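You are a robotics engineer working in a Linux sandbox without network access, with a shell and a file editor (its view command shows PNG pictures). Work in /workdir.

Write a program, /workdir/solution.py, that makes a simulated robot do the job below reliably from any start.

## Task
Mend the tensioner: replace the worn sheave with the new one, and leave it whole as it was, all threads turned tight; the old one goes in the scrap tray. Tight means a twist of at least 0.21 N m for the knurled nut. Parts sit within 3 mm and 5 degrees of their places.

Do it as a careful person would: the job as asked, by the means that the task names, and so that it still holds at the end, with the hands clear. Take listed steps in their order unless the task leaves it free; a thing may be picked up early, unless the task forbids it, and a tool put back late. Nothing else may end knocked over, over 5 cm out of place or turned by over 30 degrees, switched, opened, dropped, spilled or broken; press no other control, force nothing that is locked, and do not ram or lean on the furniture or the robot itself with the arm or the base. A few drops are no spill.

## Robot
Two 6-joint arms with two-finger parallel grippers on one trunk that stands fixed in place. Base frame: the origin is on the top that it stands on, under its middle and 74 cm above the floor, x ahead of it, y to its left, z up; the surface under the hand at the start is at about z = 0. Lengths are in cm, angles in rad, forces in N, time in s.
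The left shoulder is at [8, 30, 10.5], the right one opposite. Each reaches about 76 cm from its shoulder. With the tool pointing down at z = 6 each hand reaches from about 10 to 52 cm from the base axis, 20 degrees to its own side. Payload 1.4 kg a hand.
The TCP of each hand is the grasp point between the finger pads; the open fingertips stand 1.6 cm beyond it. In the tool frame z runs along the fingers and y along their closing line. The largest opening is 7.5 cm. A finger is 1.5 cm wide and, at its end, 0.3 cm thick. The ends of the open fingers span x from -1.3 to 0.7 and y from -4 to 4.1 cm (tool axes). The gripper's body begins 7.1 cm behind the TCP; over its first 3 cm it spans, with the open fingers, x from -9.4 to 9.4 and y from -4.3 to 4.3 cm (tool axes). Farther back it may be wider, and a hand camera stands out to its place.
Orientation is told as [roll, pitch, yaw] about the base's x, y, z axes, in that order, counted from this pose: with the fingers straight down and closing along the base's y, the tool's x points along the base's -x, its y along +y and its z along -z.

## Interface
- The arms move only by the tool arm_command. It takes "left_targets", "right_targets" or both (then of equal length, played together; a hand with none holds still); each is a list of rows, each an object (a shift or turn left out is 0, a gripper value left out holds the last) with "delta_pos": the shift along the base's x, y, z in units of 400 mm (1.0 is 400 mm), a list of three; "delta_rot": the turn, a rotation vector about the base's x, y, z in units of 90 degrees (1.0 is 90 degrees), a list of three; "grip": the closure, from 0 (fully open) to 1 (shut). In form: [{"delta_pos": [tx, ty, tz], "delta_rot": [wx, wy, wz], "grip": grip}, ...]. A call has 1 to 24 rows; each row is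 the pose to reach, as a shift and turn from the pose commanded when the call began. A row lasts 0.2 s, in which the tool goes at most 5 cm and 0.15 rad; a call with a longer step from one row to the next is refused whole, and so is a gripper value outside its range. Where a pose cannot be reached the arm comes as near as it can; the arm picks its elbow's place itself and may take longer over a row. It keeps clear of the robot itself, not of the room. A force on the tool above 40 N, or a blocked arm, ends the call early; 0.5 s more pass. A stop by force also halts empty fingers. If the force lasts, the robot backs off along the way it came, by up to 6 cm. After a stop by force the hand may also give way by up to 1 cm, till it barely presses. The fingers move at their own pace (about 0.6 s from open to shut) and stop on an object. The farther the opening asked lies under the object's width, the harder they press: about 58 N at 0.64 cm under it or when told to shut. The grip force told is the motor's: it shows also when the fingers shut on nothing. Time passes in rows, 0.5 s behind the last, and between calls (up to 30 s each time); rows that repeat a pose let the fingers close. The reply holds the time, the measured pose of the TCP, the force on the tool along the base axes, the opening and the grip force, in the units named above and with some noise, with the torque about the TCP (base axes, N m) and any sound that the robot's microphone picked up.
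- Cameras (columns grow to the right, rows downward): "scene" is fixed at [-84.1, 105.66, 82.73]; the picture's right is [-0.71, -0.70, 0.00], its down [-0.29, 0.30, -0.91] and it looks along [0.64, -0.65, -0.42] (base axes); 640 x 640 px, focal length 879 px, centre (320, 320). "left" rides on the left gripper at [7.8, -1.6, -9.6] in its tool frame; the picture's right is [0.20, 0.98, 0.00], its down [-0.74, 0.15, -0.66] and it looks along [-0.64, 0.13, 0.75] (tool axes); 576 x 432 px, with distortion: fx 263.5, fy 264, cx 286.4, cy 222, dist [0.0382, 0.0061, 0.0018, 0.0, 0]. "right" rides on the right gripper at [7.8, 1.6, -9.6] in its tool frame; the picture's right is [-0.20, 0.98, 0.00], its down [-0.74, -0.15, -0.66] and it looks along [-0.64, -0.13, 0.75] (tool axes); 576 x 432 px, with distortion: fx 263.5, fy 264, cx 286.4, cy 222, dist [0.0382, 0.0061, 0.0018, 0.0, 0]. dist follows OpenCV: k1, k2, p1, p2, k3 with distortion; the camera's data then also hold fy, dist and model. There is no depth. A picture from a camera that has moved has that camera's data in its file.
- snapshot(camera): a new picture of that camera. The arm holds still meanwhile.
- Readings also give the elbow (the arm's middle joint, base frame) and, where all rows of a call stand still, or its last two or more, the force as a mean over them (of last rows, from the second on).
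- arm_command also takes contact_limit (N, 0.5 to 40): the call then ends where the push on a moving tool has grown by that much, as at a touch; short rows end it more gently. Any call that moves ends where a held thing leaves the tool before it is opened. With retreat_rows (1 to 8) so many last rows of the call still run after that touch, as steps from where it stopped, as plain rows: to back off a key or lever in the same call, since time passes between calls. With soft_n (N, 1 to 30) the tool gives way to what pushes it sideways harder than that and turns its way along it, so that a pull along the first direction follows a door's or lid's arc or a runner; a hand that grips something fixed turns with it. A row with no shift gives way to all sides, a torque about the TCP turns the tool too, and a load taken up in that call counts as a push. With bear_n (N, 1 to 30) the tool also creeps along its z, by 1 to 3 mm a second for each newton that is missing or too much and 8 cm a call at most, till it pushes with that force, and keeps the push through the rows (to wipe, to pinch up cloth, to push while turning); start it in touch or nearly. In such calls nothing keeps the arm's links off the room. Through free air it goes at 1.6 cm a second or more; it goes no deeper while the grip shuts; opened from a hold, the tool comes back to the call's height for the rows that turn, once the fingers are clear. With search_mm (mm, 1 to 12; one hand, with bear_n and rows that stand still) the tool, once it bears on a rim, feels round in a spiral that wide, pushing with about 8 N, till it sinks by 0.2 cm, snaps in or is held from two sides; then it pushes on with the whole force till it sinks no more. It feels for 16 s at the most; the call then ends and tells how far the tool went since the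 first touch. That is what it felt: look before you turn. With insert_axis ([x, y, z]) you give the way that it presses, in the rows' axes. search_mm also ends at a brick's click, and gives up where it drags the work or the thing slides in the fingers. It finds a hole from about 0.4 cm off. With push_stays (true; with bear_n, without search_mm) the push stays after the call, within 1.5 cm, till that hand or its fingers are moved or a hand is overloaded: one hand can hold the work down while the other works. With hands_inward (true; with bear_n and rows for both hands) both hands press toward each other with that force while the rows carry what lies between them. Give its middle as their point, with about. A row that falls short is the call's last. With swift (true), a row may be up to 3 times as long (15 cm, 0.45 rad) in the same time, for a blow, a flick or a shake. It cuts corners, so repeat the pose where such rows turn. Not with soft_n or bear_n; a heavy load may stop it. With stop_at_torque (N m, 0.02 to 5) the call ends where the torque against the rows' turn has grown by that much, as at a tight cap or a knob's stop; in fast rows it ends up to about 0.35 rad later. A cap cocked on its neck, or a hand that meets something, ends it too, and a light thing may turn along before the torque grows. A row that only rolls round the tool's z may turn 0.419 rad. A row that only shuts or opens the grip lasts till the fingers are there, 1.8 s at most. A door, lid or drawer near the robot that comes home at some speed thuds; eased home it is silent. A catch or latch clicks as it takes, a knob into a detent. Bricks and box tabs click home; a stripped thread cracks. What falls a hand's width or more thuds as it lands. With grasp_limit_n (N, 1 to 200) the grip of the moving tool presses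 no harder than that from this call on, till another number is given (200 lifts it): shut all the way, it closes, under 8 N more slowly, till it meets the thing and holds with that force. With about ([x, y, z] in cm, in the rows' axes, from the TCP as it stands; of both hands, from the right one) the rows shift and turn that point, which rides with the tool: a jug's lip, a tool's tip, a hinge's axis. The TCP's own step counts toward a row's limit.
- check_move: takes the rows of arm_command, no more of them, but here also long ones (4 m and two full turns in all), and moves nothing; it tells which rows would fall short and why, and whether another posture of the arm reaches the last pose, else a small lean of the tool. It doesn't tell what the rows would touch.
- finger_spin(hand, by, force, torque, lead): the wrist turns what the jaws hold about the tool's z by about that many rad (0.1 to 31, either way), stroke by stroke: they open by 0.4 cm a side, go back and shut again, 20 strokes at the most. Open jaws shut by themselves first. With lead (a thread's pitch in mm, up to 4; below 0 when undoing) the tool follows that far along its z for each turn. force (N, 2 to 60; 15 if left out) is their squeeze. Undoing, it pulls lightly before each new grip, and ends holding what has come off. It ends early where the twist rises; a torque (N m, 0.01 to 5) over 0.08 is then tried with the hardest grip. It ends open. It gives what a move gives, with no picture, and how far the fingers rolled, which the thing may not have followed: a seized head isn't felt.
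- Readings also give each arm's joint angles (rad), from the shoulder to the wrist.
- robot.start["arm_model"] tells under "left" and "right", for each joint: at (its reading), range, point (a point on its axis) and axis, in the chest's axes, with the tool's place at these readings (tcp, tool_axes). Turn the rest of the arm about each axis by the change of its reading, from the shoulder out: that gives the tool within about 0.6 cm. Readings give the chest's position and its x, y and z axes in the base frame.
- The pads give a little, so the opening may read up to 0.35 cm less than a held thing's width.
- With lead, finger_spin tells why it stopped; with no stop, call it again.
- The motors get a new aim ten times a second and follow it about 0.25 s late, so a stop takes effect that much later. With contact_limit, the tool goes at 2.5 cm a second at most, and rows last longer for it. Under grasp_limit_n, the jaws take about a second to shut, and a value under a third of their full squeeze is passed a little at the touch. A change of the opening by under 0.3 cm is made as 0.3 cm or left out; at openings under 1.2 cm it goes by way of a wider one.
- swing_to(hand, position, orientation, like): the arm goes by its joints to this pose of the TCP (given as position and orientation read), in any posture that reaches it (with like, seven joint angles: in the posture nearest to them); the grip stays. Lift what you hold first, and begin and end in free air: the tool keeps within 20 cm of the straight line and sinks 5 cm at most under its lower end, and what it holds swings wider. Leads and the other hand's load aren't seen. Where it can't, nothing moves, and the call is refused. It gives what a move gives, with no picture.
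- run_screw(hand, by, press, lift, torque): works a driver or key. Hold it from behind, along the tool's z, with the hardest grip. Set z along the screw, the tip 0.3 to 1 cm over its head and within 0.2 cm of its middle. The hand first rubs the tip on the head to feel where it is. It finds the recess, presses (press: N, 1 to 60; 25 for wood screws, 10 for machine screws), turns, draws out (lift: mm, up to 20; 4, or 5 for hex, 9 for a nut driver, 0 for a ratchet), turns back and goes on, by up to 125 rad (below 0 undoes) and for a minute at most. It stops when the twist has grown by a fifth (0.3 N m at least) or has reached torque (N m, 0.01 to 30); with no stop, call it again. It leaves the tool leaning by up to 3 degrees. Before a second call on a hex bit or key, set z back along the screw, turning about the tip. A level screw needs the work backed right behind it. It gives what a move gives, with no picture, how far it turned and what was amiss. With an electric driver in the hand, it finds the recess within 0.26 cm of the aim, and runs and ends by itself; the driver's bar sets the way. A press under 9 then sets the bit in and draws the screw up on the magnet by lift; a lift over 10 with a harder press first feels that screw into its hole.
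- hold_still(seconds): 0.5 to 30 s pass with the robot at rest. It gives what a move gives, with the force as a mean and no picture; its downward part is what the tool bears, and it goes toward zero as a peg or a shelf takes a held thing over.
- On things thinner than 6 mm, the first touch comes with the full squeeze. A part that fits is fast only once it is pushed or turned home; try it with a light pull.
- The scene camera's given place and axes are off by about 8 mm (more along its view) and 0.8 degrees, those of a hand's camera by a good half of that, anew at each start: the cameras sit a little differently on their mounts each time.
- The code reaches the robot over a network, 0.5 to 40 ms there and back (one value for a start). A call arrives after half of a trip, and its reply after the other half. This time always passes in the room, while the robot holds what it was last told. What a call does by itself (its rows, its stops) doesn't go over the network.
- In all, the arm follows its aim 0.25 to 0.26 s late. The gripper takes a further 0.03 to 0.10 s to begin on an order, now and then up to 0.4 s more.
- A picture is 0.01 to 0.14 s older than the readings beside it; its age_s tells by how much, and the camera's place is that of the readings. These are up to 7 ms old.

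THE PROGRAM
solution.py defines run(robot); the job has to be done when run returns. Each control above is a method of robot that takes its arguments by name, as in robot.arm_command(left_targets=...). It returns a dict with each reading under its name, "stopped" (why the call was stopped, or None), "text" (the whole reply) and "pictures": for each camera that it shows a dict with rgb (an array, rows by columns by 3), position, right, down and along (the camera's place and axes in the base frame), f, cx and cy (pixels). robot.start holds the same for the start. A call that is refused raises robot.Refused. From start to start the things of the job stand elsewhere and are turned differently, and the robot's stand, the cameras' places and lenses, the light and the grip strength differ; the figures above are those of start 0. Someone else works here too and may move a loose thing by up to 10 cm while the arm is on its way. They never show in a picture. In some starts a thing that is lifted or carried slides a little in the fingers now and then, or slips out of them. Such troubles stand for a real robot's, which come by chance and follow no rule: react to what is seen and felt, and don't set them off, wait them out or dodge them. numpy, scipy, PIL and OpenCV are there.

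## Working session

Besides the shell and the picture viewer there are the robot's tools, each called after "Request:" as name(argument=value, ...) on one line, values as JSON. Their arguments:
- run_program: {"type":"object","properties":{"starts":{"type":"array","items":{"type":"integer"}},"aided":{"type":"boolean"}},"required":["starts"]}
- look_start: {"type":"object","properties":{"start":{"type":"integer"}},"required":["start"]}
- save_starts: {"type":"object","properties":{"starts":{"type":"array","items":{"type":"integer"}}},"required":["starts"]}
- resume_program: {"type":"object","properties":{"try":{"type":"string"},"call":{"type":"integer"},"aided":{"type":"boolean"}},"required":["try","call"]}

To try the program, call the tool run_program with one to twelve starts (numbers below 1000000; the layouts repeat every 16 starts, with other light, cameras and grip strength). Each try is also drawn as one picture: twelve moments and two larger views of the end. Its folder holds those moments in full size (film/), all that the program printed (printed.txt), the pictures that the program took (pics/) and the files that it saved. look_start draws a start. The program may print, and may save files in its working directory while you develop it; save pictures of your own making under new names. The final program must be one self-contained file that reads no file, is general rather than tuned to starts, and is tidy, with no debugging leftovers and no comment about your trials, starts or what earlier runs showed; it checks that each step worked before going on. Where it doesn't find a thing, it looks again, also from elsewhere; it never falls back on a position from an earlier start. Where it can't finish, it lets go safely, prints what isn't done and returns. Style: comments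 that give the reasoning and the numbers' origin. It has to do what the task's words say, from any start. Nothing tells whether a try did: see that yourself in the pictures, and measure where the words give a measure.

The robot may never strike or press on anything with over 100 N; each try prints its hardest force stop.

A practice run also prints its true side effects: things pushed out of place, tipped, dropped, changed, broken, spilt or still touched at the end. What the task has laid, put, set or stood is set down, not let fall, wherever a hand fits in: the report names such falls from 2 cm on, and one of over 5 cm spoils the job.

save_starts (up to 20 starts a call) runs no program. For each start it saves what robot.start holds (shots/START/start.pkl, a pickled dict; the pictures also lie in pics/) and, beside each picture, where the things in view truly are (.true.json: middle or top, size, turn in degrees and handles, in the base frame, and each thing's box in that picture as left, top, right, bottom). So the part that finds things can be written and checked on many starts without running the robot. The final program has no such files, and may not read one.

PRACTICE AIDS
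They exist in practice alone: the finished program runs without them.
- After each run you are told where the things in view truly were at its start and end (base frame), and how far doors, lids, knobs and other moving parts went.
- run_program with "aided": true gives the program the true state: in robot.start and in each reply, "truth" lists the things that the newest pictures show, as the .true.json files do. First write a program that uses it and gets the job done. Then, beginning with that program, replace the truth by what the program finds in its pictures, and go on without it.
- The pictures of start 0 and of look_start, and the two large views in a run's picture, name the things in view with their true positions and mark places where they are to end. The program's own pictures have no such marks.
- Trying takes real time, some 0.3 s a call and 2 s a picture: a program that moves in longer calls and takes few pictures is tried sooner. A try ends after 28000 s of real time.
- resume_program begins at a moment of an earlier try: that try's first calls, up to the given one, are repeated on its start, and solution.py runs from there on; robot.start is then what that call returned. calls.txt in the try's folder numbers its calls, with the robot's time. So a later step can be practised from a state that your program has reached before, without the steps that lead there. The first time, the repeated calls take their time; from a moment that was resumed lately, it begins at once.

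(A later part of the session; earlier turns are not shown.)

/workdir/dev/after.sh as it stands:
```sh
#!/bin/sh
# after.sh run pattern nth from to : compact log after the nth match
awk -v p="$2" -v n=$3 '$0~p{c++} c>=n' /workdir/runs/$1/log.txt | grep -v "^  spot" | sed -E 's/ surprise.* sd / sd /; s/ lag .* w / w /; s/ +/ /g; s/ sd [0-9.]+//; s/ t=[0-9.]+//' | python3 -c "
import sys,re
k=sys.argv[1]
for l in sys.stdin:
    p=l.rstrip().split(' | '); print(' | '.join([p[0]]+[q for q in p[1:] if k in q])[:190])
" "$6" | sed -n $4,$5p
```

Request:
resume_program(try="036_start40001", call=128, aided=true)

```text
start 40001: the program ran to its end; ended at 481 s after 98 calls; force stops 0; side effects: none; picture: runs/038_start40001/film.png
truly, at the start (base frame, cm): sheave middle [30.5, 0.5, 3.0], turned -90.0 degrees; sheave middle [30.5, -10.5, 3.0], turned -90.0 degrees; sheave middle [30.5, 0.5, 6.3], turned -90.0 degrees; shaft spacer middle [30.5, 0.5, 8.0], turned -90.0 degrees; sheave middle [31.9, 20.1, 1.2], turned 78.0 degrees; shaft spacer middle [30.5, -10.5, 8.0], turned -90.0 degrees; tie bar middle [30.5, -5.0, 9.0], turned -90.0 degrees; knurled nut middle [30.5, 0.5, 10.2], turned -90.0 degrees; knurled nut middle [30.5, -10.5, 10.2], turned -90.0 degrees; worn sheave middle [30.5, -10.5, 6.3], turned -90.0 degrees; scrap top [23.9, -25.7, 0.4], turned -91.0 degrees; scrap tray middle [23.9, -25.7, 1.6], turned -91.0 degrees; tensioner leaflet middle [56.4, -6.4, 13.3], turned -74.0 degrees; sheave grease tin middle [68.0, 40.0, 3.8], turned -131.0 degrees; repair clipboard middle [63.0, -53.0, 0.6], turned -99.0 degrees
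truly, at the end (base frame, cm): sheave middle [30.5, 0.5, 3.0], turned -90.0 degrees; sheave middle [30.5, -10.5, 3.0], turned -90.0 degrees; sheave middle [30.5, 0.5, 6.3], turned -90.0 degrees; shaft spacer middle [30.5, 0.5, 8.0], turned -90.0 degrees; sheave middle [31.9, 20.1, 1.2], turned 78.0 degrees; shaft spacer middle [30.5, -10.5, 8.0], turned -90.0 degrees; tie bar middle [30.5, -5.0, 9.0], turned -90.0 degrees; knurled nut middle [30.5, 0.5, 10.2], turned -90.0 degrees; knurled nut middle [17.7, -9.5, 0.7], turned 154.0 degrees; worn sheave middle [30.5, -10.5, 6.3], turned -90.0 degrees; scrap top [23.9, -25.7, 0.4], turned -91.0 degrees; scrap tray middle [23.9, -25.7, 1.6], turned -91.0 degrees; repair clipboard middle [63.0, -53.0, 0.6], turned -99.0 degrees
done
```

```bash
cd /workdir; for r in 037_start40011 038_start40001; do sh dev/after.sh $r DROP 1 1 400 "right nut" | grep -E "truth|!!!|drag|turned|END" | cut -c1-130; done
```

```text
 truth: sheave [30.5, 10.5, 3.0] y-90.0 t0; sheave [30.5, -0.5, 3.0] y-90.0 t0; sheave [30.5, 10.5, 6.3] y-90.0 t0; shaft spacer [
 truth: shaft spacer [30.5, 10.5, 4.7] y-90.0 t0
 truth: shaft spacer [30.5, -0.5, 4.7] y-90.0 t0
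 truth: knurled nut [18.4, -1.7, 12.2] y-137.0 t179
 truth: knurled nut [29.7, -39.7, 6.9] y144.0 t95; repair clipboard [63.0, -43.0, 0.6] y-99.0 t0
 truth: knurled nut [29.6, -39.6, 5.0] y141.0 t97
 truth: knurled nut [29.6, -39.5, 2.3] y139.0 t99
 turned to 98.00000000000001
 truth: knurled nut [28.8, -41.6, 0.7] y-137.0 t0
 truth: knurled nut [29.1, -41.7, 12.6] y-138.0 t0
 truth: knurled nut [18.0, -9.8, 6.9] y-52.0 t3
 truth: knurled nut [18.0, -9.7, 4.4] y-52.0 t3
 truth: knurled nut [18.0, -9.6, 1.9] y-52.0 t3
 truth: knurled nut [18.0, -9.6, 0.7] y-52.0 t0
END real 272 cpu 89
 truth: sheave [30.5, 0.5, 3.0] y-90.0 t0; sheave [30.5, -10.5, 3.0] y-90.0 t0; sheave [30.5, 0.5, 6.3] y-90.0 t0; shaft spacer [3
 truth: repair clipboard [63.0, -53.0, 0.6] y-99.0 t0
!!! Trying again: the right arm stopped: out of reach.
 truth: knurled nut [7.3, -10.7, 13.5] y-155.0 t90
 truth: knurled nut [26.8, -43.7, 7.3] y73.0 t64
 truth: knurled nut [26.8, -43.7, 5.0] y73.0 t64
 truth: knurled nut [26.8, -43.7, 2.5] y73.0 t64
 turned to 62.38614775794855
 truth: knurled nut [25.6, -43.7, 0.7] y61.0 t0
 truth: knurled nut [25.8, -44.0, 12.5] y61.0 t1
 truth: knurled nut [17.6, -9.6, 7.0] y155.0 t2
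 truth: knurled nut [17.6, -9.6, 4.7] y155.0 t2
 truth: knurled nut [17.6, -9.5, 2.0] y155.0 t2
 truth: knurled nut [17.7, -9.5, 0.7] y154.0 t0
END real 392 cpu 153
```

```bash
cd /workdir && ls && wc -l src/*.py && cat dev/mk.sh && cat dev/mkx.sh && grep -n "DBG" src/*.py | head -80
```

```text
dev
pics
runs
shots
solution.py
src
start0
  107 src/a_geometry.py
  349 src/b_vision.py
  124 src/c_shapes.py
  213 src/d_arm.py
  218 src/e_bench.py
  586 src/f_job.py
 1597 total
#!/bin/sh
# usage: mk.sh [checkpoint [steps]]
cd /workdir
cat src/a_geometry.py dev/dbg.py src/b_vision.py src/c_shapes.py src/d_arm.py src/e_bench.py src/f_job.py > solution.py
cat >> solution.py <<EOT

_run=run
def run(robot):
    robot=Spy(robot)
    try:
        if not '$1': return _run(robot)
        job, steps = DBG.resume(robot, '$1')
        job.steps(steps${2:+[:$2]}); job.withdraw()
    except Exception:
        print(traceback.format_exc())
    finally:
        _p('END real',round(time.time()-DBG.t0),'cpu',round(time.process_time()))
EOT
python -c "compile(open('solution.py').read(),'s','exec')"
#!/bin/sh
# usage: mkx.sh experiment.py  (defines exp(robot))
cd /workdir
cat src/a_geometry.py dev/dbg.py src/b_vision.py src/c_shapes.py src/d_arm.py src/e_bench.py src/f_job.py $1 > solution.py
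cat >> solution.py <<EOT

def run(robot):
    try: exp(Spy(robot))
    except Exception: print(traceback.format_exc())
EOT
python -c "compile(open('solution.py').read(),'s','exec')"
src/b_vision.py:289:    DBG.fit(view, edges, -miss, found, seen)
src/d_arm.py:165:            DBG.sent(self, reply, aims[i:i + 24][-1], options)
src/e_bench.py:40:        DBG.bench = self
src/e_bench.py:89:        DBG.look(arm, pose, left, bodies, free)
src/e_bench.py:119:        DBG.spot(arm, thing, pose, body)
src/e_bench.py:146:            DBG.look(arm, pose, _, bodies, ())
src/f_job.py:97:        DBG.note('brown', brown)
src/f_job.py:277:        DBG.note('drag', stroke, grip[:3, 3], (thing.pose @ grip)[:3, 2], arm.spin(thing.pose @ grip) / DEG)
src/f_job.py:319:        DBG.note('touch at', arm.lowest(arm.pose) - floor, arm.pose[:2, 3])
src/f_job.py:328:            DBG.note('turned to', tilt_of(goal()) / DEG)
src/f_job.py:369:            DBG.note('missed by', miss)
src/f_job.py:450:            DBG.note('nut z', nut.pose[2, 3])
src/f_job.py:463:            DBG.note('nut z', nut.pose[2, 3], arm.torque)
src/f_job.py:485:            DBG.note('twist', arm.torque, friction)
src/f_job.py:561:            DBG.step(self, steps)
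```

```bash
cd /workdir && cat src/a_geometry.py src/b_*.py
```

```text
from contextlib import suppress
from functools import cached_property, lru_cache
from itertools import product

import cv2
import numpy as np
from scipy.linalg import block_diag
from scipy.spatial import ConvexHull
from scipy.spatial.transform import Rotation

# ---------------------------------------------------------------- poses (4 x 4, cm and rad)
DEG = np.pi / 180
UP = np.array([0., 0., 1.])
DOWN = np.diag([-1., 1., -1.])      # the tool's axes at orientation [0, 0, 0]


def frame(R=np.eye(3), p=(0, 0, 0)):
    T = np.eye(4)
    T[:3, :3], T[:3, 3] = R, p
    return T


def inv(T):
    return frame(T[:3, :3].T, -T[:3, :3].T @ T[:3, 3])


def apply(T, points):
    return np.asarray(points) @ T[:3, :3].T + T[:3, 3]


def turn(vector):
    return Rotation.from_rotvec(vector).as_matrix()


def rotvec(R):
    return Rotation.from_matrix(R).as_rotvec()


def twist(x):
    return frame(turn(x[3:]), x[:3])


def untwist(T):
    return np.r_[T[:3, 3], rotvec(T[:3, :3])]


def at(x, y, z=0., yaw=0.):
    return frame(turn([0, 0, yaw]), (x, y, z))


def gap(A, B):
    """Shift and turn, in base axes, that take pose A to pose B."""
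    return np.r_[B[:3, 3] - A[:3, 3], rotvec(B[:3, :3] @ A[:3, :3].T)]


def apart(A, B, lever=10):
    """How far two poses differ, with a turn counted as at the end of a lever."""
    return norm(gap(A, B) * np.repeat([1, lever], 3))


def moved(T, x):
    """Pose T shifted by x[:3] and turned about its own origin by x[3:], in base axes."""
    return frame(turn(x[3:]) @ T[:3, :3], T[:3, 3] + x[:3])


def between(A, B, shift, angle):
    """Poses from after A up to B, no farther apart than a shift and an angle."""
    x = gap(A, B)
    n = int(max(norm(x[:3]) / shift, norm(x[3:]) / angle)) + 1
    return [moved(A, x * k / n) for k in range(1, n + 1)]


def raised(T, dz):
    return at(0, 0, dz) @ T


def yaw_of(T):
    return np.arctan2(-T[0, 1], T[1, 1])


def at_height(pose, z):
    return raised(pose, z - pose[2, 3])


def upright(pose):
    return at(*pose[:3, 3], yaw_of(pose))


def tilt_of(pose):
    return np.arccos(np.clip(pose[2, 2], -1, 1))


def facing(pose, yaw):
    """The pose turned about its own z until its y is as near as it gets to that of a yaw."""
    z = pose[:3, 2]
    x = np.cross([-np.sin(yaw), np.cos(yaw), 0], z)
    return frame(np.c_[x / norm(x), np.cross(z, x) / norm(x), z], pose[:3, 3])


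def wrap(angle, period=2 * np.pi):
    return (angle + period / 2) % period - period / 2


def norm(v):
    return float(np.linalg.norm(v))


# ---------------------------------------------------------------- colours
TABLE, BLUE, YELLOW, BROWN, RED, BRASS, BLACK, STEEL, GREY, FINGER, HOLE = range(11)
# Each material's tone (redness, yellowness, log brightness; the bench top is 0), and how much each of
# the three varies with light, shade and camera. Measured on hand camera pictures.
PAINT = np.array([
    [0, 0, -.15, .008, .014, .3],           # bench top
    [-.19, -.28, -.85, .06, .07, .33],      # base plate
    [.09, .29, -.45, .025, .07, .28],       # good sheaves
    [.10, .18, -.9, .025, .035, .28],       # worn sheave
    [.47, .24, -.95, .11, .07, .3],         # tie bar
    [.08, .2, -.55, .05, .06, .42],         # nuts
    [.01, 0, -1.55, .05, .08, .4],          # spacers
    [-.007, -.03, -.65, .018, .03, .4],     # posts, bolts and bearings
    [-.01, -.033, -.7, .01, .022, .33],     # tray
    [.003, 0, -1.2, .02, .025, .3],         # fingers
    [.1, .24, -1.65, .06, .1, .45]])        # a nut's bore


# Between two greys, shade makes stronger edges than the outline does; so it does between steel and the bench.
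TELLING = np.ones((len(PAINT), len(PAINT)), bool)      # by the material inside and outside of an outline
TELLING[BLACK:, BLACK:] = TELLING[:, FINGER] = TELLING[STEEL, TABLE] = TELLING[TABLE] = False
TELLING[BLACK, GREY] = True
np.fill_diagonal(TELLING, False)


def tone(colour):
    total = colour.sum(-1) + 0.15
    r, g, b = np.moveaxis(colour, -1, 0)
    return np.stack([(r - g) / total, ((r + g) / 2 - b) / total, np.log(total / 3.15)], -1)


def likeness(tones, material):
    paint = PAINT[material]
    off = (((tones - paint[..., :3]) / paint[..., 3:]) ** 2).sum(-1)
    return (1 + off / 5) ** -4 / paint[..., 3:].prod(-1)


# ---------------------------------------------------------------- shapes
class Solid:
    """A rigid shape, made of upright cylinders (x, y, z0, z1, radius, bore radius, material)
    and convex hulls (corners, material)."""

    def __init__(self, cylinders=(), hulls=()):
        self.cylinders = np.array(cylinders, float).reshape(-1, 7)
        self.materials = [int(m) for m in self.cylinders[:, 6]] + [m for _, m in hulls]
        self.hulls = []
        for corners, _ in hulls:
            hull = ConvexHull(np.array(corners, float))
            planes = hull.equations
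            ridges = np.array([(*np.delete(hull.simplices[i], k), i, j)
                               for i, row in enumerate(hull.neighbors) for k, j in enumerate(row)
                               if i < j and planes[i, :3] @ planes[j, :3] < 0.99999])
            self.hulls.append((np.unique(planes.round(6), axis=0), hull.points[ridges[:, :2]],
                               planes[ridges[:, 2:]]))

    @cached_property
    def skin(self):
        """Points all along its rims and ridges, at most 1 cm apart."""
        ring = np.array([(np.cos(a), np.sin(a)) for a in np.arange(0, 360, 12) * DEG])
        points = [(*((x, y) + r * c), z) for x, y, z0, z1, r, _, _ in self.cylinders for z in (z0, z1) for c in ring]
        points += [p for _, ridges, _ in self.hulls for a, b in ridges for p in np.linspace(a, b, int(norm(b - a)) + 2)]
        return np.unique(np.round(points, 2), axis=0)

    def distance(self, points):
        """How far each point lies outside, at least; bores count as filled."""
        x, y, z0, z1, r = self.cylinders.T[:5, :, None]
        px, py, pz = points.T
        pieces = [np.maximum(np.hypot(px - x, py - y) - r, np.maximum(z0 - pz, pz - z1))]
        pieces += [(planes[:, :3] @ points.T + planes[:, 3:]).max(0)[None] for planes, _, _ in self.hulls]
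        return np.concatenate(pieces).min(0)

    def hits(self, eye, rays):
        """How far along each ray each piece is met (inf: not at all)."""
        x, y, z0, z1, r, bore = self.cylinders.T[:6, :, None]
        ox, oy = eye[0] - x, eye[1] - y
        flat = rays[:, 0] ** 2 + rays[:, 1] ** 2 + 1e-12
        mid = -(ox * rays[:, 0] + oy * rays[:, 1]) / flat
        half, hollow = np.sqrt(np.maximum(mid ** 2 - (ox ** 2 + oy ** 2 - np.array([r, bore]) ** 2) / flat, 0))
        ends = (np.array([z0, z1]) - eye[2]) / (rays[:, 2] + 1e-12)
        enter = np.maximum(mid - half, ends.min(0))
        enter = [np.where(abs(enter - mid) < hollow, mid + hollow, enter)]
        leave = [np.minimum(mid + half, ends.max(0))]
        for planes, _, _ in self.hulls:
            rate = planes[:, :3] @ rays.T + 1e-12
            t = -(planes[:, :3] @ eye + planes[:, 3])[:, None] / rate
            enter.append(np.where(rate < 0, t, -np.inf).max(0)[None])
            leave.append(np.where(rate > 0, t, np.inf).min(0)[None])
        enter, leave = np.concatenate(enter), np.concatenate(leave)
        return np.where((enter < leave) & (enter > 0), enter, np.inf)

    def outline(self, eye, pitch):
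        """Rows (point, tangent, piece) on each piece's silhouette, `pitch` rad apart."""
        rows = []

        def line(a, b, piece):
            n = max(1, int(norm(b - a) / (pitch * norm((a + b) / 2 - eye))))
            s = (np.arange(n)[:, None] + 0.5) / n
            rows.append(np.c_[a + s * (b - a), np.tile(np.r_[b - a, piece], (n, 1))])

        for piece, (x, y, z0, z1, r, bore, _) in enumerate(self.cylinders):
            v = eye[:2] - (x, y)
            n = max(10, int(2 * np.pi * r / (pitch * norm(eye - (x, y, z1)))))
            a = np.arange(n) * 2 * np.pi / n
            ring = np.c_[np.cos(a), np.sin(a)]
            for z, face_seen in ((z0, eye[2] < z0), (z1, eye[2] > z1)):
                for radius, c in ((r, ring[(ring @ v > r) != face_seen]),
                                  (bore, ring[((ring @ v > bore) == face_seen) & (bore > 0)])):
                    one = np.ones(len(c))
                    rows.append(np.c_[c * radius + (x, y), z * one, -c[:, 1], c[:, 0], 0 * one, piece * one])
            if norm(v) > r and z1 - z0 > 0.15:
                for side in (-1, 1):
                    a = np.arctan2(v[1], v[0]) + side * np.arccos(r / norm(v))
                    foot = np.array([x + r * np.cos(a), y + r * np.sin(a), z0])
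                    line(foot, foot + (z1 - z0) * UP, piece)
        for piece, (_, ridges, faces) in enumerate(self.hulls, len(self.cylinders)):
            seen = faces[..., :3] @ eye + faces[..., 3] > 0
            for a, b in ridges[seen[:, 0] != seen[:, 1]]:
                line(a, b, piece)
        return np.concatenate(rows)


# ---------------------------------------------------------------- pictures
PITCH = 4       # px between the points at which an edge is measured


class View:
    """A picture with its lens; colours are taken relative to the pale bench top."""

    def __init__(self, picture):
        rgb = picture['rgb']
        self.size = np.array(rgb.shape[1::-1])
        self.focal = np.array([picture['f'], picture.get('fy', picture['f'])])
        self.centre = np.array([picture['cx'], picture['cy']])
        self.dist = np.array(picture.get('dist', np.zeros(5)), float)
        axes = np.array([picture['right'], picture['down'], picture['along']]).T
        self.pose = frame(Rotation.from_matrix(axes).as_matrix(), picture['position'])
        some = rgb[::4, ::4].reshape(-1, 3).astype(float)
        pale = some[(np.ptp(some, axis=1) < 0.3 * some.max(1)) & (some.mean(1) > 100)]
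        self.white = np.median(pale, 0) if len(pale) > 100 else np.full(3, 170.)
        self.rgb = (rgb / self.white).astype(np.float32)
        self._maps = None

    def pixels(self, points):
        """Where points, given in the camera's axes, show (OpenCV's lens model)."""
        x, y = np.moveaxis(points[..., :2] / np.maximum(points[..., 2:], 1e-3), -1, 0)
        k1, k2, p1, p2, k3 = self.dist
        r2 = x * x + y * y
        k = 1 + r2 * (k1 + r2 * (k2 + r2 * k3))
        u = x * k + 2 * p1 * x * y + p2 * (r2 + 2 * x * x)
        v = y * k + p1 * (r2 + 2 * y * y) + 2 * p2 * x * y
        return np.stack([u, v], -1) * self.focal + self.centre

    def inside(self, uv, margin=0):
        return ((uv >= margin) & (uv <= self.size - 1 - margin)).all(-1)

    def shows(self, materials, uv, rivals):
        """0 to 1: how surely the picture at uv shows the materials, and not their rivals or anything else."""
        if self._maps is None:
            tones = tone(cv2.GaussianBlur(self.rgb, (0, 0), 1))
            self._maps = np.stack([likeness(tones, m) for m in range(len(PAINT))]).astype(np.float32)
        u, v = np.moveaxis(np.clip(uv, 0, self.size - 1).round().astype(int), -1, 0)
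        like = self._maps[materials, v, u]
        return like / (like + self._maps[rivals, v, u] + 10) * self.inside(uv)


def first_hit(bodies, rays):
    """Index of the piece that each camera ray meets first; -1 for none."""
    depth = np.concatenate([solid.hits(inv(T)[:3, 3], rays @ T[:3, :3]) for solid, T in bodies])
    return np.where(np.isfinite(depth.min(0)), depth.argmin(0), -1)


def materials_of(bodies):
    """The material of each piece, and last that of the background."""
    return np.array([m for solid, _ in bodies for m in solid.materials] + [TABLE])


class Edges:
    """The points at which bodies (solid, pose in the camera) should show a change of colour."""

    def __init__(self, view, bodies, wanted, pitch=PITCH):
        focal = view.focal[0]
        first = np.cumsum([0] + [len(solid.materials) for solid, _ in bodies])
        rows = [np.zeros((0, 11))]
        for i in wanted:
            solid, T = bodies[i]
            o = solid.outline(inv(T)[:3, 3], pitch / focal)
            rows.append(np.c_[apply(T, o[:, :3]), o[:, 3:6] @ T[:3, :3].T, o[:, 6] + first[i],
                              np.full(len(o), i), o[:, :3]])
        rows = np.concatenate(rows)
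        rows = rows[(rows[:, 2] > 1) & view.inside(view.pixels(rows[:, :3]), 4)]
        materials = materials_of(bodies)
        ray = rows[:, :3] / rows[:, 2:3]
        along = rows[:, 3:5] - ray[:, :2] * rows[:, 5:6]
        out = np.c_[-along[:, 1], along[:, 0], np.zeros(len(rows))]
        out /= focal * np.linalg.norm(out, axis=1)[:, None] + 1e-12     # one pixel across the edge
        a, b = first_hit(bodies, ray - 0.05 * out), first_hit(bodies, ray + 0.05 * out)
        flip = b == rows[:, 6]
        out[flip] *= -1
        a, b = np.where(flip, b, a), np.where(flip, a, b)
        keep = np.flatnonzero((a == rows[:, 6]) & TELLING[materials[a], materials[b]])
        for piece, side in ((a, -2.5), (b, 2.5)):       # a second edge this near would blur into it
            keep = keep[materials[first_hit(bodies, ray[keep] + side * out[keep])] == materials[piece[keep]]]
        self.body, self.local = rows[keep, 7].astype(int), rows[keep, 8:]
        self.inner, self.outer = materials[a[keep]], materials[b[keep]]
        self.uv = view.pixels(ray[keep])
        normal = view.pixels(ray[keep] + out[keep]) - self.uv
        self.normal = normal / np.linalg.norm(normal, axis=1)[:, None]

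    def measure(self, view, reach):
        """Offsets (px) to the picture's edges within `reach`, and which of them were found."""
        if not len(self.uv):
            return np.zeros(0), np.zeros(0, bool)
        s = np.arange(-reach - 4, reach + 4.01, 0.5)
        uv = self.uv[:, None] + self.normal[:, None] * s[:, None]
        colours = cv2.remap(view.rgb, uv.astype(np.float32), None, cv2.INTER_LINEAR,
                            borderMode=cv2.BORDER_REPLICATE)
        tones = tone(colours)
        a, b = likeness(tones, self.inner[:, None]), likeness(tones, self.outer[:, None])
        # Outside, a colour that is neither's (the leaflet, the room) counts half.
        weight = view.inside(uv) / (a + b + 3)
        a, b = np.cumsum(a * weight, 1), np.cumsum((b + 1.5) * weight, 1)
        j, n = np.arange(8, len(s) - 8), np.arange(len(uv))
        score = np.minimum(a[:, j - 1] - a[:, j - 7], b[:, j + 6] - b[:, j]) / 6
        best = (score - 0.15 * (s[j] / reach) ** 2).argmax(1)
        # The steepest change from the one side's colour to the other's gives the fraction of a pixel.
        window = colours[n[:, None], j[best, None] + np.arange(-7, 8)]
        step = window[:, 10:14].mean(1) - window[:, 1:5].mean(1)
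        slope = cv2.GaussianBlur(((window[:, 2:] - window[:, :-2]) * step[:, None]).sum(-1), (5, 1), 1)
        peak = slope[:, 2:-2].argmax(1) + 2
        lo, mid, hi = slope[n, peak - 1], slope[n, peak], slope[n, peak + 1]
        fraction = np.clip((lo - hi) / np.minimum(2 * (lo + hi - 2 * mid), -1e-9), -1, 1)
        found = (score[n, best] > 0.4) & (mid >= np.maximum(lo, hi)) & (np.linalg.norm(step, axis=1) > 0.1)
        return s[j[best]] + (peak - 6 + fraction) / 2, found


class Body:
    """A solid in a fit. Its pose is in the base frame, or in the tool's if it is `carried`.
    `spread` (6, own axes) frees the pose; one that is not `used` only hides others."""

    def __init__(self, solid, pose, carried=False, spread=None, used=True):
        self.solid, self.pose, self.carried, self.spread, self.used = solid, pose, carried, spread, used
        self.expected = self.matched = 0

    def in_camera(self, tool, mount):
        return self.solid, inv(mount) @ (self.pose if self.carried else inv(tool) @ self.pose)


def share(bodies):
    """The share of these bodies' edges that a fit found; a few edges alone prove little."""
    return sum(b.matched for b in bodies) / (sum(b.expected for b in bodies) + 5)


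def fit(view, tool, doubt, mount, bodies, reaches, start=None):
    """Gauss-Newton fit of the tool's pose (covariance `doubt`, base axes) and of the free bodies to
    the picture's edges, sought within fewer pixels each round. Gives the pose and its covariance."""
    free = [b for b in bodies if b.spread is not None]
    priors = [tool] + [b.pose for b in free]
    axes = np.kron(np.eye(2), tool[:3, :3])
    stiff = block_diag(np.linalg.inv(axes.T @ doubt @ axes), *[np.diag(1 / b.spread ** 2) for b in free])
    wanted = [i for i, b in enumerate(bodies) if b.used]
    tool = tool if start is None else start
    for reach in reaches:
        edges = Edges(view, [b.in_camera(tool, mount) for b in bodies], wanted)
        offset, found = edges.measure(view, reach)
        seen = edges.uv + edges.normal * offset[:, None]
        fixed = ~np.array([b.carried for b in bodies])[edges.body]
        for _ in range(4):
            T = np.array([b.in_camera(tool, mount)[1] for b in bodies])[edges.body]
            P = np.einsum('nij,nj->ni', T[:, :3, :3], edges.local) + T[:, :3, 3]
            miss = ((view.pixels(P) - seen) * edges.normal).sum(1)
            slope = np.c_[edges.normal, -(edges.normal * P[:, :2]).sum(1) / P[:, 2]] * view.focal[0] / P[:, 2:]
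            g = slope @ mount[:3, :3].T
            columns = [-np.c_[g, np.cross(apply(mount, P), g)] * fixed[:, None]]
            g = np.einsum('nij,ni->nj', T[:, :3, :3], slope)
            columns += [np.c_[g, np.cross(edges.local, g)] * (edges.body == bodies.index(b))[:, None] for b in free]
            J = np.hstack(columns)
            # Neighbouring points err together, so each counts as if it were good to 1 px only.
            weight = found / (1 + (miss / (reach / 4)) ** 2)
            drift = np.concatenate([untwist(inv(a) @ b) for a, b in zip(priors, [tool] + [b.pose for b in free])])
            H = J.T @ (J * weight[:, None]) + stiff
            x = -np.linalg.solve(H, J.T @ (weight * miss) + stiff @ drift).reshape(-1, 6)
            tool = tool @ twist(x[0])
            for b, step in zip(free, x[1:]):
                b.pose = b.pose @ twist(step)
    near = found & (abs(miss) < np.where(edges.inner == GREY, 2.5, 1.2))     # px; the tray blurs into its shade
    for i, b in enumerate(bodies):
        own = edges.body == i
        b.expected, b.matched = own.sum(), (own & near).sum()
    DBG.fit(view, edges, -miss, found, seen)
    return tool, axes @ np.linalg.inv(H)[:6, :6] @ axes.T


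def rough_turn(view, edges, reach=50):
    """The turn of the camera that lays the edges roughly between their colours."""
    if len(edges.uv) < 10:
        return np.eye(3)
    grid = np.mgrid[-reach:reach + 1:2, -reach:reach + 1:2].reshape(2, -1).T
    best = []
    for roll in np.arange(-6, 7, 3) * DEG:
        score = 1
        for side, material, rival in ((-3, edges.inner, edges.outer), (3, edges.outer, edges.inner)):
            uv = (edges.uv + side * edges.normal - view.centre) @ turn(roll * UP)[:2, :2].T + view.centre
            score = score * view.shows(material, uv + grid[:, None], rival)
        score = score.mean(1)
        best.append((score.max(), roll, *(grid[score.argmax()] / view.focal)))
    _, roll, du, dv = max(best)
    return (turn([-dv, du, 0]) @ turn(roll * UP)).T


# ---------------------------------------------------------------- searching a picture
CELL = 0.5
GROUND = np.moveaxis(np.mgrid[-8:54:CELL, -66:66:CELL], 0, -1)     # all that the hands can reach


def level(view, camera, known, z):
    """The cells of GROUND at height z: their pixels, and the material of the known body that
    their rays meet (TABLE for none)."""
    rays = apply(inv(camera), np.dstack([GROUND, np.full(GROUND.shape[:2], z)]))
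    uv = view.pixels(rays)
    shown = view.inside(uv) & (rays[..., 2] > 1) & (np.hypot(rays[..., 0], rays[..., 1]) < 1.5 * rays[..., 2])
    uv[~shown] = -1
    expected = np.full(shown.shape, TABLE)
    expected[shown] = materials_of(known)[first_hit(known, rays[shown])]
    return uv, expected


def sightings(view, camera, known, kind, z, within=True):
    """Likely poses, best first, of a thing of this kind lying on a level at height z, in the cells `within`:
    patches of its colour and size, ringed by another colour, that no known body accounts for."""
    uv, expected = level(view, camera, known, z + 0.6 * kind.height)
    evidence = np.minimum(view.shows(kind.paint, uv, expected), view.shows(kind.paint, uv, TABLE))
    evidence *= (expected != kind.paint) & (expected != FINGER)
    n = int((kind.radius + 2.5) / CELL)
    cells = np.mgrid[-n:n + 1, -n:n + 1].reshape(2, -1).T * CELL
    yaws = np.arange(0, 1 if kind.round else 180, 6) * DEG
    score = []
    for yaw in yaws:
        outside = kind.margin(cells @ turn(yaw * UP)[:2, :2]).reshape(2 * n + 1, -1)
        core, ring = outside < 0, (outside > 0.6) & (outside < 1.8)
        score.append(cv2.filter2D(evidence, -1, core / core.sum() - ring / ring.sum(), borderType=cv2.BORDER_CONSTANT))
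    score = np.array(score) * within
    for _ in range(4):
        k, *cell = np.unravel_index(score.argmax(), score.shape)
        if score.max() < 0.2:
            return
        centre = GROUND[tuple(cell)]
        yield at(*centre, z, yaws[k])
        alike = abs(wrap(yaws - yaws[k], np.pi)) < 50 * DEG
        score[alike[:, None, None] & (np.linalg.norm(GROUND - centre, axis=-1) < kind.half.min() + 1.5)] = 0
```

```bash
cd /workdir && cat src/c_shapes.py src/d_arm.py
```

```text
# ---------------------------------------------------------------- the parts' drawings
# All sizes were measured on the parts with the hand cameras. A part's origin is the middle of its
# underside, and the fingers close along its y.
POST_Y = 5.5
STACK_Z = (1.83, 4.22, 5.16, 7.53)      # seats of sheave, spacer, sheave, spacer on each post
BAR_Z, NUT_Z = 8.47, 9.46
SHOULDER_Z, STUD_TOP = 8.5, 10.52       # where a post's shaft ends, and where its thread does
TRAY_FLOOR = 0.4


def box(hx, hy, z0, z1, x=0., y=0.):
    return [(x + a * hx, y + b * hy, z) for a in (-1, 1) for b in (-1, 1) for z in (z0, z1)]


class Kind:
    """What things of one kind share. `half` is the footprint: (radius,) or (half length, half width).
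    The fingers take it where it is `width` wide, with their tips at height `tips` and the middle of
    the touch at height `pads`. If it misses its post, it comes to stand at the height `rim`.
    `proof` is the share of its edges that shows it: a right fit finds over 0.6, a wrong one under 0.3."""

    def __init__(self, solid, paint, half, height, width=0., tips=0., pads=0., rim=0., proof=0.45, two_faced=False):
        self.solid, self.paint, self.half, self.height = solid, paint, np.array(half), height
        self.width, self.tips, self.pads, self.rim, self.proof = width, tips, pads, rim, proof
        self.round, self.radius = len(half) == 1, norm(half)
        self.girth = 2 * np.pi * self.radius if self.round else 4 * sum(half)
        self.opening = width + 1.6      # leaves 0.8 a side, over twice the arm's lag
        # The turns that leave it as it looks, and a spread of those that a fall may have given it.
        self.twins = [at(0, 0, 0, yaw * DEG) @ self.tipped(0, over)
                      for yaw in range(0, 360, 2 if self.round else 180) for over in [0, 180][:1 + two_faced]]
        tumbles = [(0, 0), (0, 180)][:2 - two_faced] + [(axis, 25) for axis in (0, 90, 180, 270)]
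        tumbles += [(axis, 90) for axis in range(0, 180 if two_faced else 360, 45)] if self.round else [(0, 60), (0, -60)]
        self.tumbles = [self.tipped(*tumble) for tumble in tumbles]

    def tipped(self, axis, angle):
        """A turn about a level axis through its middle; both in degrees."""
        middle = at(0, 0, self.height / 2)
        return middle @ frame(turn(angle * DEG * turn(axis * DEG * UP)[:, 0])) @ inv(middle)

    def twin(self, pose, like):
        """Of the poses that look the same, the one that is turned most like another."""
        return max((pose @ twin for twin in self.twins), key=lambda T: np.sum(T[:3, :3] * like[:3, :3]))

    def bottom(self, pose):
        return apply(pose, self.solid.skin)[:, 2].min()

    def margin(self, xy):
        """How far points lie outside the footprint."""
        return np.hypot(*xy.T) - self.radius if self.round else (abs(xy) - self.half).max(1)

    def grip(self, lean, quarters=0):
        """The hand's pose in the frame of a part that lies so many quarter turns about its y from upright.
        The hand leans about the same line, the closing line, so the pads stay flat on the part."""
        # The tips' lowest corner goes well below the middle of a part on its rim, and else stays off the bench.
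        depth = (self.pads - self.tips, 0.9, self.height - self.pads - 0.15)[abs(quarters)]
        # Leaning inward, the pad's lowest corner is its far one, so the touch moves there.
        tip = np.array([min(0, 1.1 * lean) - 0.05, 0, TIP])
        R = turn([0, -lean, 0]) @ DOWN
        z = TIP * np.cos(lean) + FINGER_CUTS[0][0] * abs(np.sin(lean)) - depth
        return frame(turn([0, quarters * 90 * DEG, 0]), self.pads * UP) @ frame(R, (-(R @ tip)[0], 0, z))


def sheave_kind(paint):
    # The rim is wider than the fingers open, so a sheave is taken by its hub.
    solid = Solid([(0, 0, .04, .25, 4.5, 0, paint), (0, 0, 1.03, 1.22, 4.5, 0, paint), (0, 0, 0, 1.23, 3.9, 0, paint),
                   (0, 0, .01, 2.36, 1.78, 0, paint)] + [(0, 0, z, z + .002, 1.38, 0, STEEL) for z in (-.002, 2.36)])
    return Kind(solid, paint, (4.5,), 2.36, 3.6, 1.5, 1.9, SHOULDER_Z)


def tray_kind():
    # Four upright walls, 0.5 thick, that meet in rounded corners.
    half, cut = np.array([7.5, 6.75]), np.array([(0, .9), (.25, .25), (.5, .5)])
    ends = [[(side * x, end * y) for x, y in half - cut for end in (-1, 1)] for side in (-1, 1)]
    sides = [[(end * x, side * y) for x, y in half - cut[:, ::-1] for end in (-1, 1)] for side in (-1, 1)]
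    hulls = [[(x, y, z) for x, y in wall for z in (0, 3.2)] for wall in ends + sides] + [box(7.1, 6.35, 0, TRAY_FLOOR)]
    # In shade it is hardly darker than the bench: a right fit may find only 0.37 of its edges, a wrong one 0.18.
    return Kind(Solid([], [(corners, GREY) for corners in hulls]), GREY, half, 3.2, proof=0.25)


SHEAVE, WORN, TRAY = sheave_kind(YELLOW), sheave_kind(BROWN), tray_kind()
SPACER = Kind(Solid([(0, 0, .01, .9, 1.305, .855, BLACK)]), BLACK, (1.33,), .92, 2.7, .25, .5, SHOULDER_Z, two_faced=True)
NUT = Kind(Solid([(0, 0, 0, .53, .8, 0, BRASS), (0, 0, .53, 1.38, 1.46, 0, BRASS)]
                 + [(0, 0, z, z + .002, .42, 0, HOLE) for z in (-.002, 1.38)]), BRASS, (1.46,), 1.38, 2.85, .42, .95, STUD_TOP)
BAR = Kind(Solid([], [(box(7.49, 1.49, 0, .97), RED)]), RED, (7.49, 1.49), .97, 3., .2, .55, STUD_TOP, two_faced=True)
# The plate has four bolts, two posts and, toward the robot, a label as pale as the bench.
PLATE = Kind(Solid(
    [(a * 4.9, b * 10.4, 1.2, top, r, 0, STEEL) for a in (-1, 1) for b in (-1, 1) for top, r in ((1.3, .65), (1.58, .46))]
    + [(0, b * POST_Y, 1.2, top, r, 0, STEEL) for b in (-1, 1) for top, r in ((SHOULDER_Z - .1, .75), (STUD_TOP - .06, .4))],
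    [(box(5.98, 11.48, .15, 1.) + box(5.78, 11.28, 0, 1.2), BLUE), (box(.1, 4.1, -.05, .9, x=-5.92), TABLE)]),
    BLUE, (6, 11.5), 1.2)
LEVELS = (0, 1.5, 3.5, 6.4, 9)          # heights at which a fallen part may come to lie, at most 1.5 cm off

# The mast, the arms' feet and their mounting plates, as far out as the robot itself refuses to go.
ROBOT = Solid([(0, 0, 0, 60, 5.5, 0, GREY)] + [(6, y, 0, 17, 6.2, 0, GREY) for y in (-30, 30)],
              [(box(4, 10.5, 0, .5, 6, y), GREY) for y in (-30, 30)])

# Cuts through a finger, from the tip up: near x, far x, z, then its outer and inner face at the near
# and at the far edge (from the pad's plane).
FINGER_CUTS = [(.62, -.59, 1.49, .27, 0, .27, 0), (.63, -2.89, -1.2, .74, .06, .36, .06),
               (.64, -4.1, -2.5, 1.27, .37, .67, .17), (.65, -5.8, -4.88, 2.25, .45, 1., .05),
               (.65, -6., -5.6, 2.45, .6, 2., .6)]
TIP = 1.5


def finger_cuts(opening, side):
    return [[(x, side * (opening / 2 + t), z) for x, t in ((near, a), (near, b), (far, c), (far, d))]
            for near, far, z, a, b, c, d in FINGER_CUTS]


@lru_cache(64)
def hand_solids(opening):
    """The fingers' ends, whose outline is sharp, and the rest of the gripper, in the tool's frame."""
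    sides = [finger_cuts(opening, side) for side in (-1, 1)]
    return (Solid([], [(cuts[i] + cuts[i + 1], FINGER) for cuts in sides for i in (0, 1)]),
            Solid([], [(sum(cuts[2:], []), FINGER) for cuts in sides] + [(box(3.2, 7.2, -9, -5.6, x=-2.6), FINGER)]))


@lru_cache(16)
def hand_skin(opening):
    """Points on the fingers, the gripper's body (its stated size), the camera and the wrist, in the tool's frame."""
    fingers = [np.linspace(a, b, 4).reshape(-1, 3) for side in (-1, 1) for cuts in [finger_cuts(opening, side)]
               for a, b in zip(cuts, cuts[1:])]
    body = [(x, y, -7.1) for x in np.linspace(-9.4, 9.4, 9) for y in np.linspace(-4.3, 4.3, 5)]
    camera = [(11.2, y, -9.6) for y in np.linspace(-4, 4, 5)]
    return np.concatenate(fingers + [body, camera, box(5, 5, -17, -13)])
# ---------------------------------------------------------------- an arm
JOINTS = [0, 1, 3, 4, 5, 6]     # the third reading is no joint of these arms
# The hand is not where the motors say. The error is taken as linear in 24 faults, here with their
# likely sizes: each joint's offset and scale, and a shift and turn of the tool and of the arm's foot.
FAULTS = np.repeat([.035, .015, .2, .01, .7, .02], [6, 6, 3, 3, 3, 3])
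PLAY = np.repeat([.08, .004], 3)        # what these leave unexplained from one picture to the next
CROSS_Z = 12.2      # things travel at this height: the nuts' tops (10.9), the arm's sag (0.6) and 0.7 to spare


class Mishap(Exception):
    """Something went otherwise than planned; the part in hand is tried again."""


class Arm:
    """Poses are true ones, except `read` and `aim`, which are as the motors tell and take them."""

    def __init__(self, robot, name):
        self.robot, self.name, self.inward = robot, name, -1 if name == 'left' else 1
        start = robot.start
        model, chest = start['arm_model'][name], np.array(start['chest position'])
        self.home, self.limits = np.array(model['at'])[JOINTS], np.array(model['range'])[JOINTS]
        self.points, self.axes = np.array(model['point'])[JOINTS] + chest, np.array(model['axis'])[JOINTS]
        self.axes /= np.linalg.norm(self.axes, axis=1)[:, None]
        self.tool = frame(Rotation.from_matrix(np.array(model['tool_axes']).T).as_matrix(), model['tcp'] + chest)
        self.foot = self.points[0, :2]
        self.faults, self.fault_doubt, self.residue = np.zeros(len(FAULTS)), np.diag(FAULTS ** 2), np.zeros(6)
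        self.held, self.resting, self.barred = None, False, []
        self.note(start)
        self.aim = self.read
        self.view = View(start['pictures'][name])
        self.told_mount = self.mount = inv(self.read) @ self.view.pose
        self.mount_share = 0
        self.fit_mount()

    def note(self, reply):
        n = self.name
        self.read = frame(Rotation.from_euler('xyz', reply[n + '_orientation']).as_matrix() @ DOWN, reply[n + '_position'])
        self.joints = np.array(reply[n + '_joint angles'])[JOINTS]
        self.opening, self.torque = reply[n + '_grip_width'], reply[n + '_ft_torque'][2]

    def snapshot(self):
        self.view = View(self.robot.snapshot(camera=self.name)['pictures'][self.name])
        self.read, self.residue = self.view.pose @ inv(self.told_mount), np.zeros(6)

    def hand_bodies(self):
        return [Body(solid, np.eye(4), carried=True, used=False) for solid in hand_solids(round(self.opening, 1))]

    def fit_mount(self):
        """Finds where the camera really sits from how it sees the fingers; the clearest picture counts."""
        tips, rest = hand_solids(self.opening)
        bodies = [Body(tips, np.eye(4)), Body(rest, np.eye(4), used=False)]
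        doubt = np.diag(np.repeat([.5, .003], 3) ** 2)
        mount, _ = fit(self.view, self.told_mount, doubt, np.eye(4), bodies, (45, 30, 15, 6, 3, 2))
        if share(bodies) > self.mount_share:
            self.mount, self.mount_share = mount, share(bodies)

    # -- kinematics
    def forward(self, q):
        """The tool's pose at these joint angles, and its Jacobian."""
        T, columns = np.eye(4), []
        for point, axis, R in zip(self.points, self.axes, turn(self.axes * (q - self.home)[:, None])):
            columns.append((apply(T, point), T[:3, :3] @ axis))
            T = T @ frame(R, point - R @ point)
        T = T @ self.tool
        point, axis = np.array(columns).transpose(1, 0, 2)
        return T, np.c_[np.cross(axis, T[:3, 3] - point), axis].T

    def solve(self, T):
        """Joint angles for a pose, by damped least squares; None if there are none."""
        scale = np.repeat([1, 20], 3)       # a turn counts as at the end of a 20 cm hand
        q = self.home.copy()
        q[0], q[5] = self.heading(T[:, 3]) * self.axes[0, 2], self.spin(T) * self.axes[5, 2]
        for _ in range(20):
            now, J = self.forward(q)
            miss, J = gap(now, T) * scale, J * scale[:, None]
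            if norm(miss) < 0.02:
                return q
            step = np.linalg.solve(J.T @ J + 0.5 * np.eye(6), J.T @ miss)
            q += step * min(1, 0.4 / abs(step).max())
        return None

    def reaches(self, T):
        """Whether a pose leaves every joint 0.04 rad for corrections."""
        q = self.solve(self.as_read(T)) if 7 < self.radius(T[:, 3]) < 55 else None
        return q is not None and np.minimum(q - self.limits[:, 0], self.limits[:, 1] - q).min() > 0.04

    def radius(self, point):
        return norm(point[:2] - self.foot)

    def heading(self, point):
        return np.arctan2(*(point[:2] - self.foot)[::-1])

    def spin(self, T):
        return wrap(yaw_of(T) - self.heading(T[:, 3]))

    def lowest(self, T):
        """The height of the lowest point of the hand and of what it holds, at a pose."""
        points = [hand_skin(0)] + ([apply(self.held.pose, self.held.kind.solid.skin)] if self.held else [])
        return apply(T, np.concatenate(points))[:, 2].min()

    def over(self, T, z):
        """A pose moved up or down until that lowest point is at a height."""
        return raised(T, z - self.lowest(T))

    def aloft(self, T):
        """The pose over T in which all that the hand bears is at CROSS_Z. The joints reach less up
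        there, so it may have to swing toward an outward lean."""
        easy = at(0, 0, 0, self.heading(T[:, 3])) @ frame(turn([0, -24 * DEG, 0]) @ turn(self.spin(T) * UP) @ DOWN)
        swing = gap(T, easy) * (0, 0, 0, 1, 1, 1)
        poses = [self.over(moved(T, s * swing), CROSS_Z) for s in np.linspace(0, 1, 9)]
        return next(filter(self.reaches, poses), poses[0])

    def outlook(self, heading, radius):
        """A pose from which the camera sees the bench, with the fingers 2.5 cm above all on it."""
        return at(*self.foot, 0, heading) @ frame(turn([0, -6 * DEG, 0]) @ DOWN, (radius, 0, 15))

    # -- the error of the readings, learnt from the pictures by a Kalman filter
    def levers(self, q):
        """How each fault shifts and turns the tool."""
        T, J = self.forward(q)
        foot = np.eye(6)
        foot[:3, 3:] = np.cross(np.eye(3), T[:3, 3] - np.r_[self.foot, 0]).T
        return np.hstack([J, J * (q - self.home), np.kron(np.eye(2), T[:3, :3]), foot])

    def error(self, q):
        return self.levers(q) @ self.faults + self.residue

    @property
    def pose(self):
        return moved(self.read, self.error(self.joints))

    @property
    def doubt(self):
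        A = self.levers(self.joints)
        return A @ self.fault_doubt @ A.T + np.diag(PLAY ** 2)

    def learn(self, pose, doubt):
        """Takes in the pose and covariance that a fit has made of `self.pose` and `self.doubt`."""
        A, error, before = self.levers(self.joints), gap(self.read, pose), self.doubt
        gain = self.fault_doubt @ A.T @ np.linalg.inv(before)
        self.faults = self.faults + gain @ (error - A @ self.faults)
        self.fault_doubt = self.fault_doubt - gain @ (before - doubt) @ gain.T
        self.residue = error - A @ self.faults

    def as_read(self, T):
        q = self.solve(moved(T, -self.error(self.joints)))
        return moved(T, -self.error(self.joints if q is None else q))

    # -- moves
    def send(self, aims, opening=None, **options):
        """Plays aims as rows. Tells whether they ran out; only a stop that was asked for is no mishap."""
        grip = {} if opening is None else {'grip': float(np.clip(1 - opening / 7.5, 0, 1))}
        angle = 0.4 if 'swift' in options else 0.145        # just under what a row may turn
        aims = [T for a, b in zip([self.aim] + aims, aims) for T in between(a, b, 4.5, angle)]
        for i in range(0, len(aims), 24):
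            steps = [gap(self.aim, T) for T in aims[i:i + 24]]
            rows = [{'delta_pos': (x[:3] / 40).tolist(), 'delta_rot': (x[3:] / (90 * DEG)).tolist(), **grip} for x in steps]
            try:
                reply = self.robot.arm_command(**{self.name + '_targets': rows}, **options)
            except self.robot.Refused as refusal:
                raise Mishap(f'a move was refused: {refusal}')
            self.note(reply)
            trouble = reply['stopped'] or ('out of reach' if 'out of reach' in reply['text'] else None)
            self.aim = self.read if trouble else aims[i:i + 24][-1]
            DBG.sent(self, reply, aims[i:i + 24][-1], options)
            if trouble and 'stop_at_torque' in options and 'torque' in trouble:
                return False
            if reply['stopped'] or trouble and apart(self.read, aims[i:i + 24][-1]) > 1:
                raise Mishap(f'the {self.name} arm stopped: {trouble}')
        return True

    def line(self, aim, step=1.5):
        """Goes straight to an aim, `step` cm a row at most."""
        self.send(between(self.aim, aim, step, 0.1) + [aim])

    def go(self, T, step=1.5):
        self.line(self.as_read(T), step)

    def steer(self, T, step=0.7):
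        """Moves the aim by what the hand is off a pose, but never over 1.2 cm (12 N) beyond it."""
        goal = self.as_read(T)
        beyond = gap(self.read, self.aim)
        beyond[:3] *= min(1, 1.2 / (norm(beyond[:3]) + 1e-9))
        self.line(moved(goal, beyond), step)

    def off(self, T):
        """How far the hand is from a pose; a turn counts as at the end of the tie bar's 5.5 cm."""
        x = gap(self.pose, T)
        return max(norm(x[:2]), abs(x[2]) / 1.2, POST_Y * norm(x[3:]))

    def cross(self, T, opening=None):
        """Goes to a far pose: straight, but no nearer to the arm's foot than the nearer end is."""
        a, b = self.aim, self.as_read(T)
        # Lean and spin are blended as seen from the foot, for so the poses between two that it reaches are reached too.
        headings, spins = np.array([(self.heading(P[:, 3]), self.spin(P)) for P in (a, b)]).T
        leans = [at(0, 0, 0, -heading) @ frame(P[:3, :3] @ DOWN) @ at(0, 0, 0, -spin)
                 for P, heading, spin in zip((a, b), headings, spins)]
        least = min(self.radius(a[:, 3]), self.radius(b[:, 3]))
        n = int(max(norm(gap(a, b)[:3]) / 2.2, (np.ptp(headings + spins) + norm(gap(*leans))) / 0.11)) + 1
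        aims = []
        for s in np.arange(1, n + 1) / n:
            p = (1 - s) * a[:3, 3] + s * b[:3, 3]
            p[:2] = self.foot + (p[:2] - self.foot) * max(1, least / self.radius(p))
            spin = at(0, 0, 0, (1 - s) * spins[0] + s * spins[1])
            aims.append(at(*p, self.heading(p)) @ moved(leans[0], s * gap(*leans)) @ spin @ frame(DOWN))
        self.send(aims + [b], opening)
        # In free air the lag should vanish. What stays of it is sag, or a stop that has shifted the robot's aim.
        self.aim = moved(self.aim, gap(self.aim, self.read) / 2)

    def grip(self, opening):
        self.send([self.aim], opening)
```

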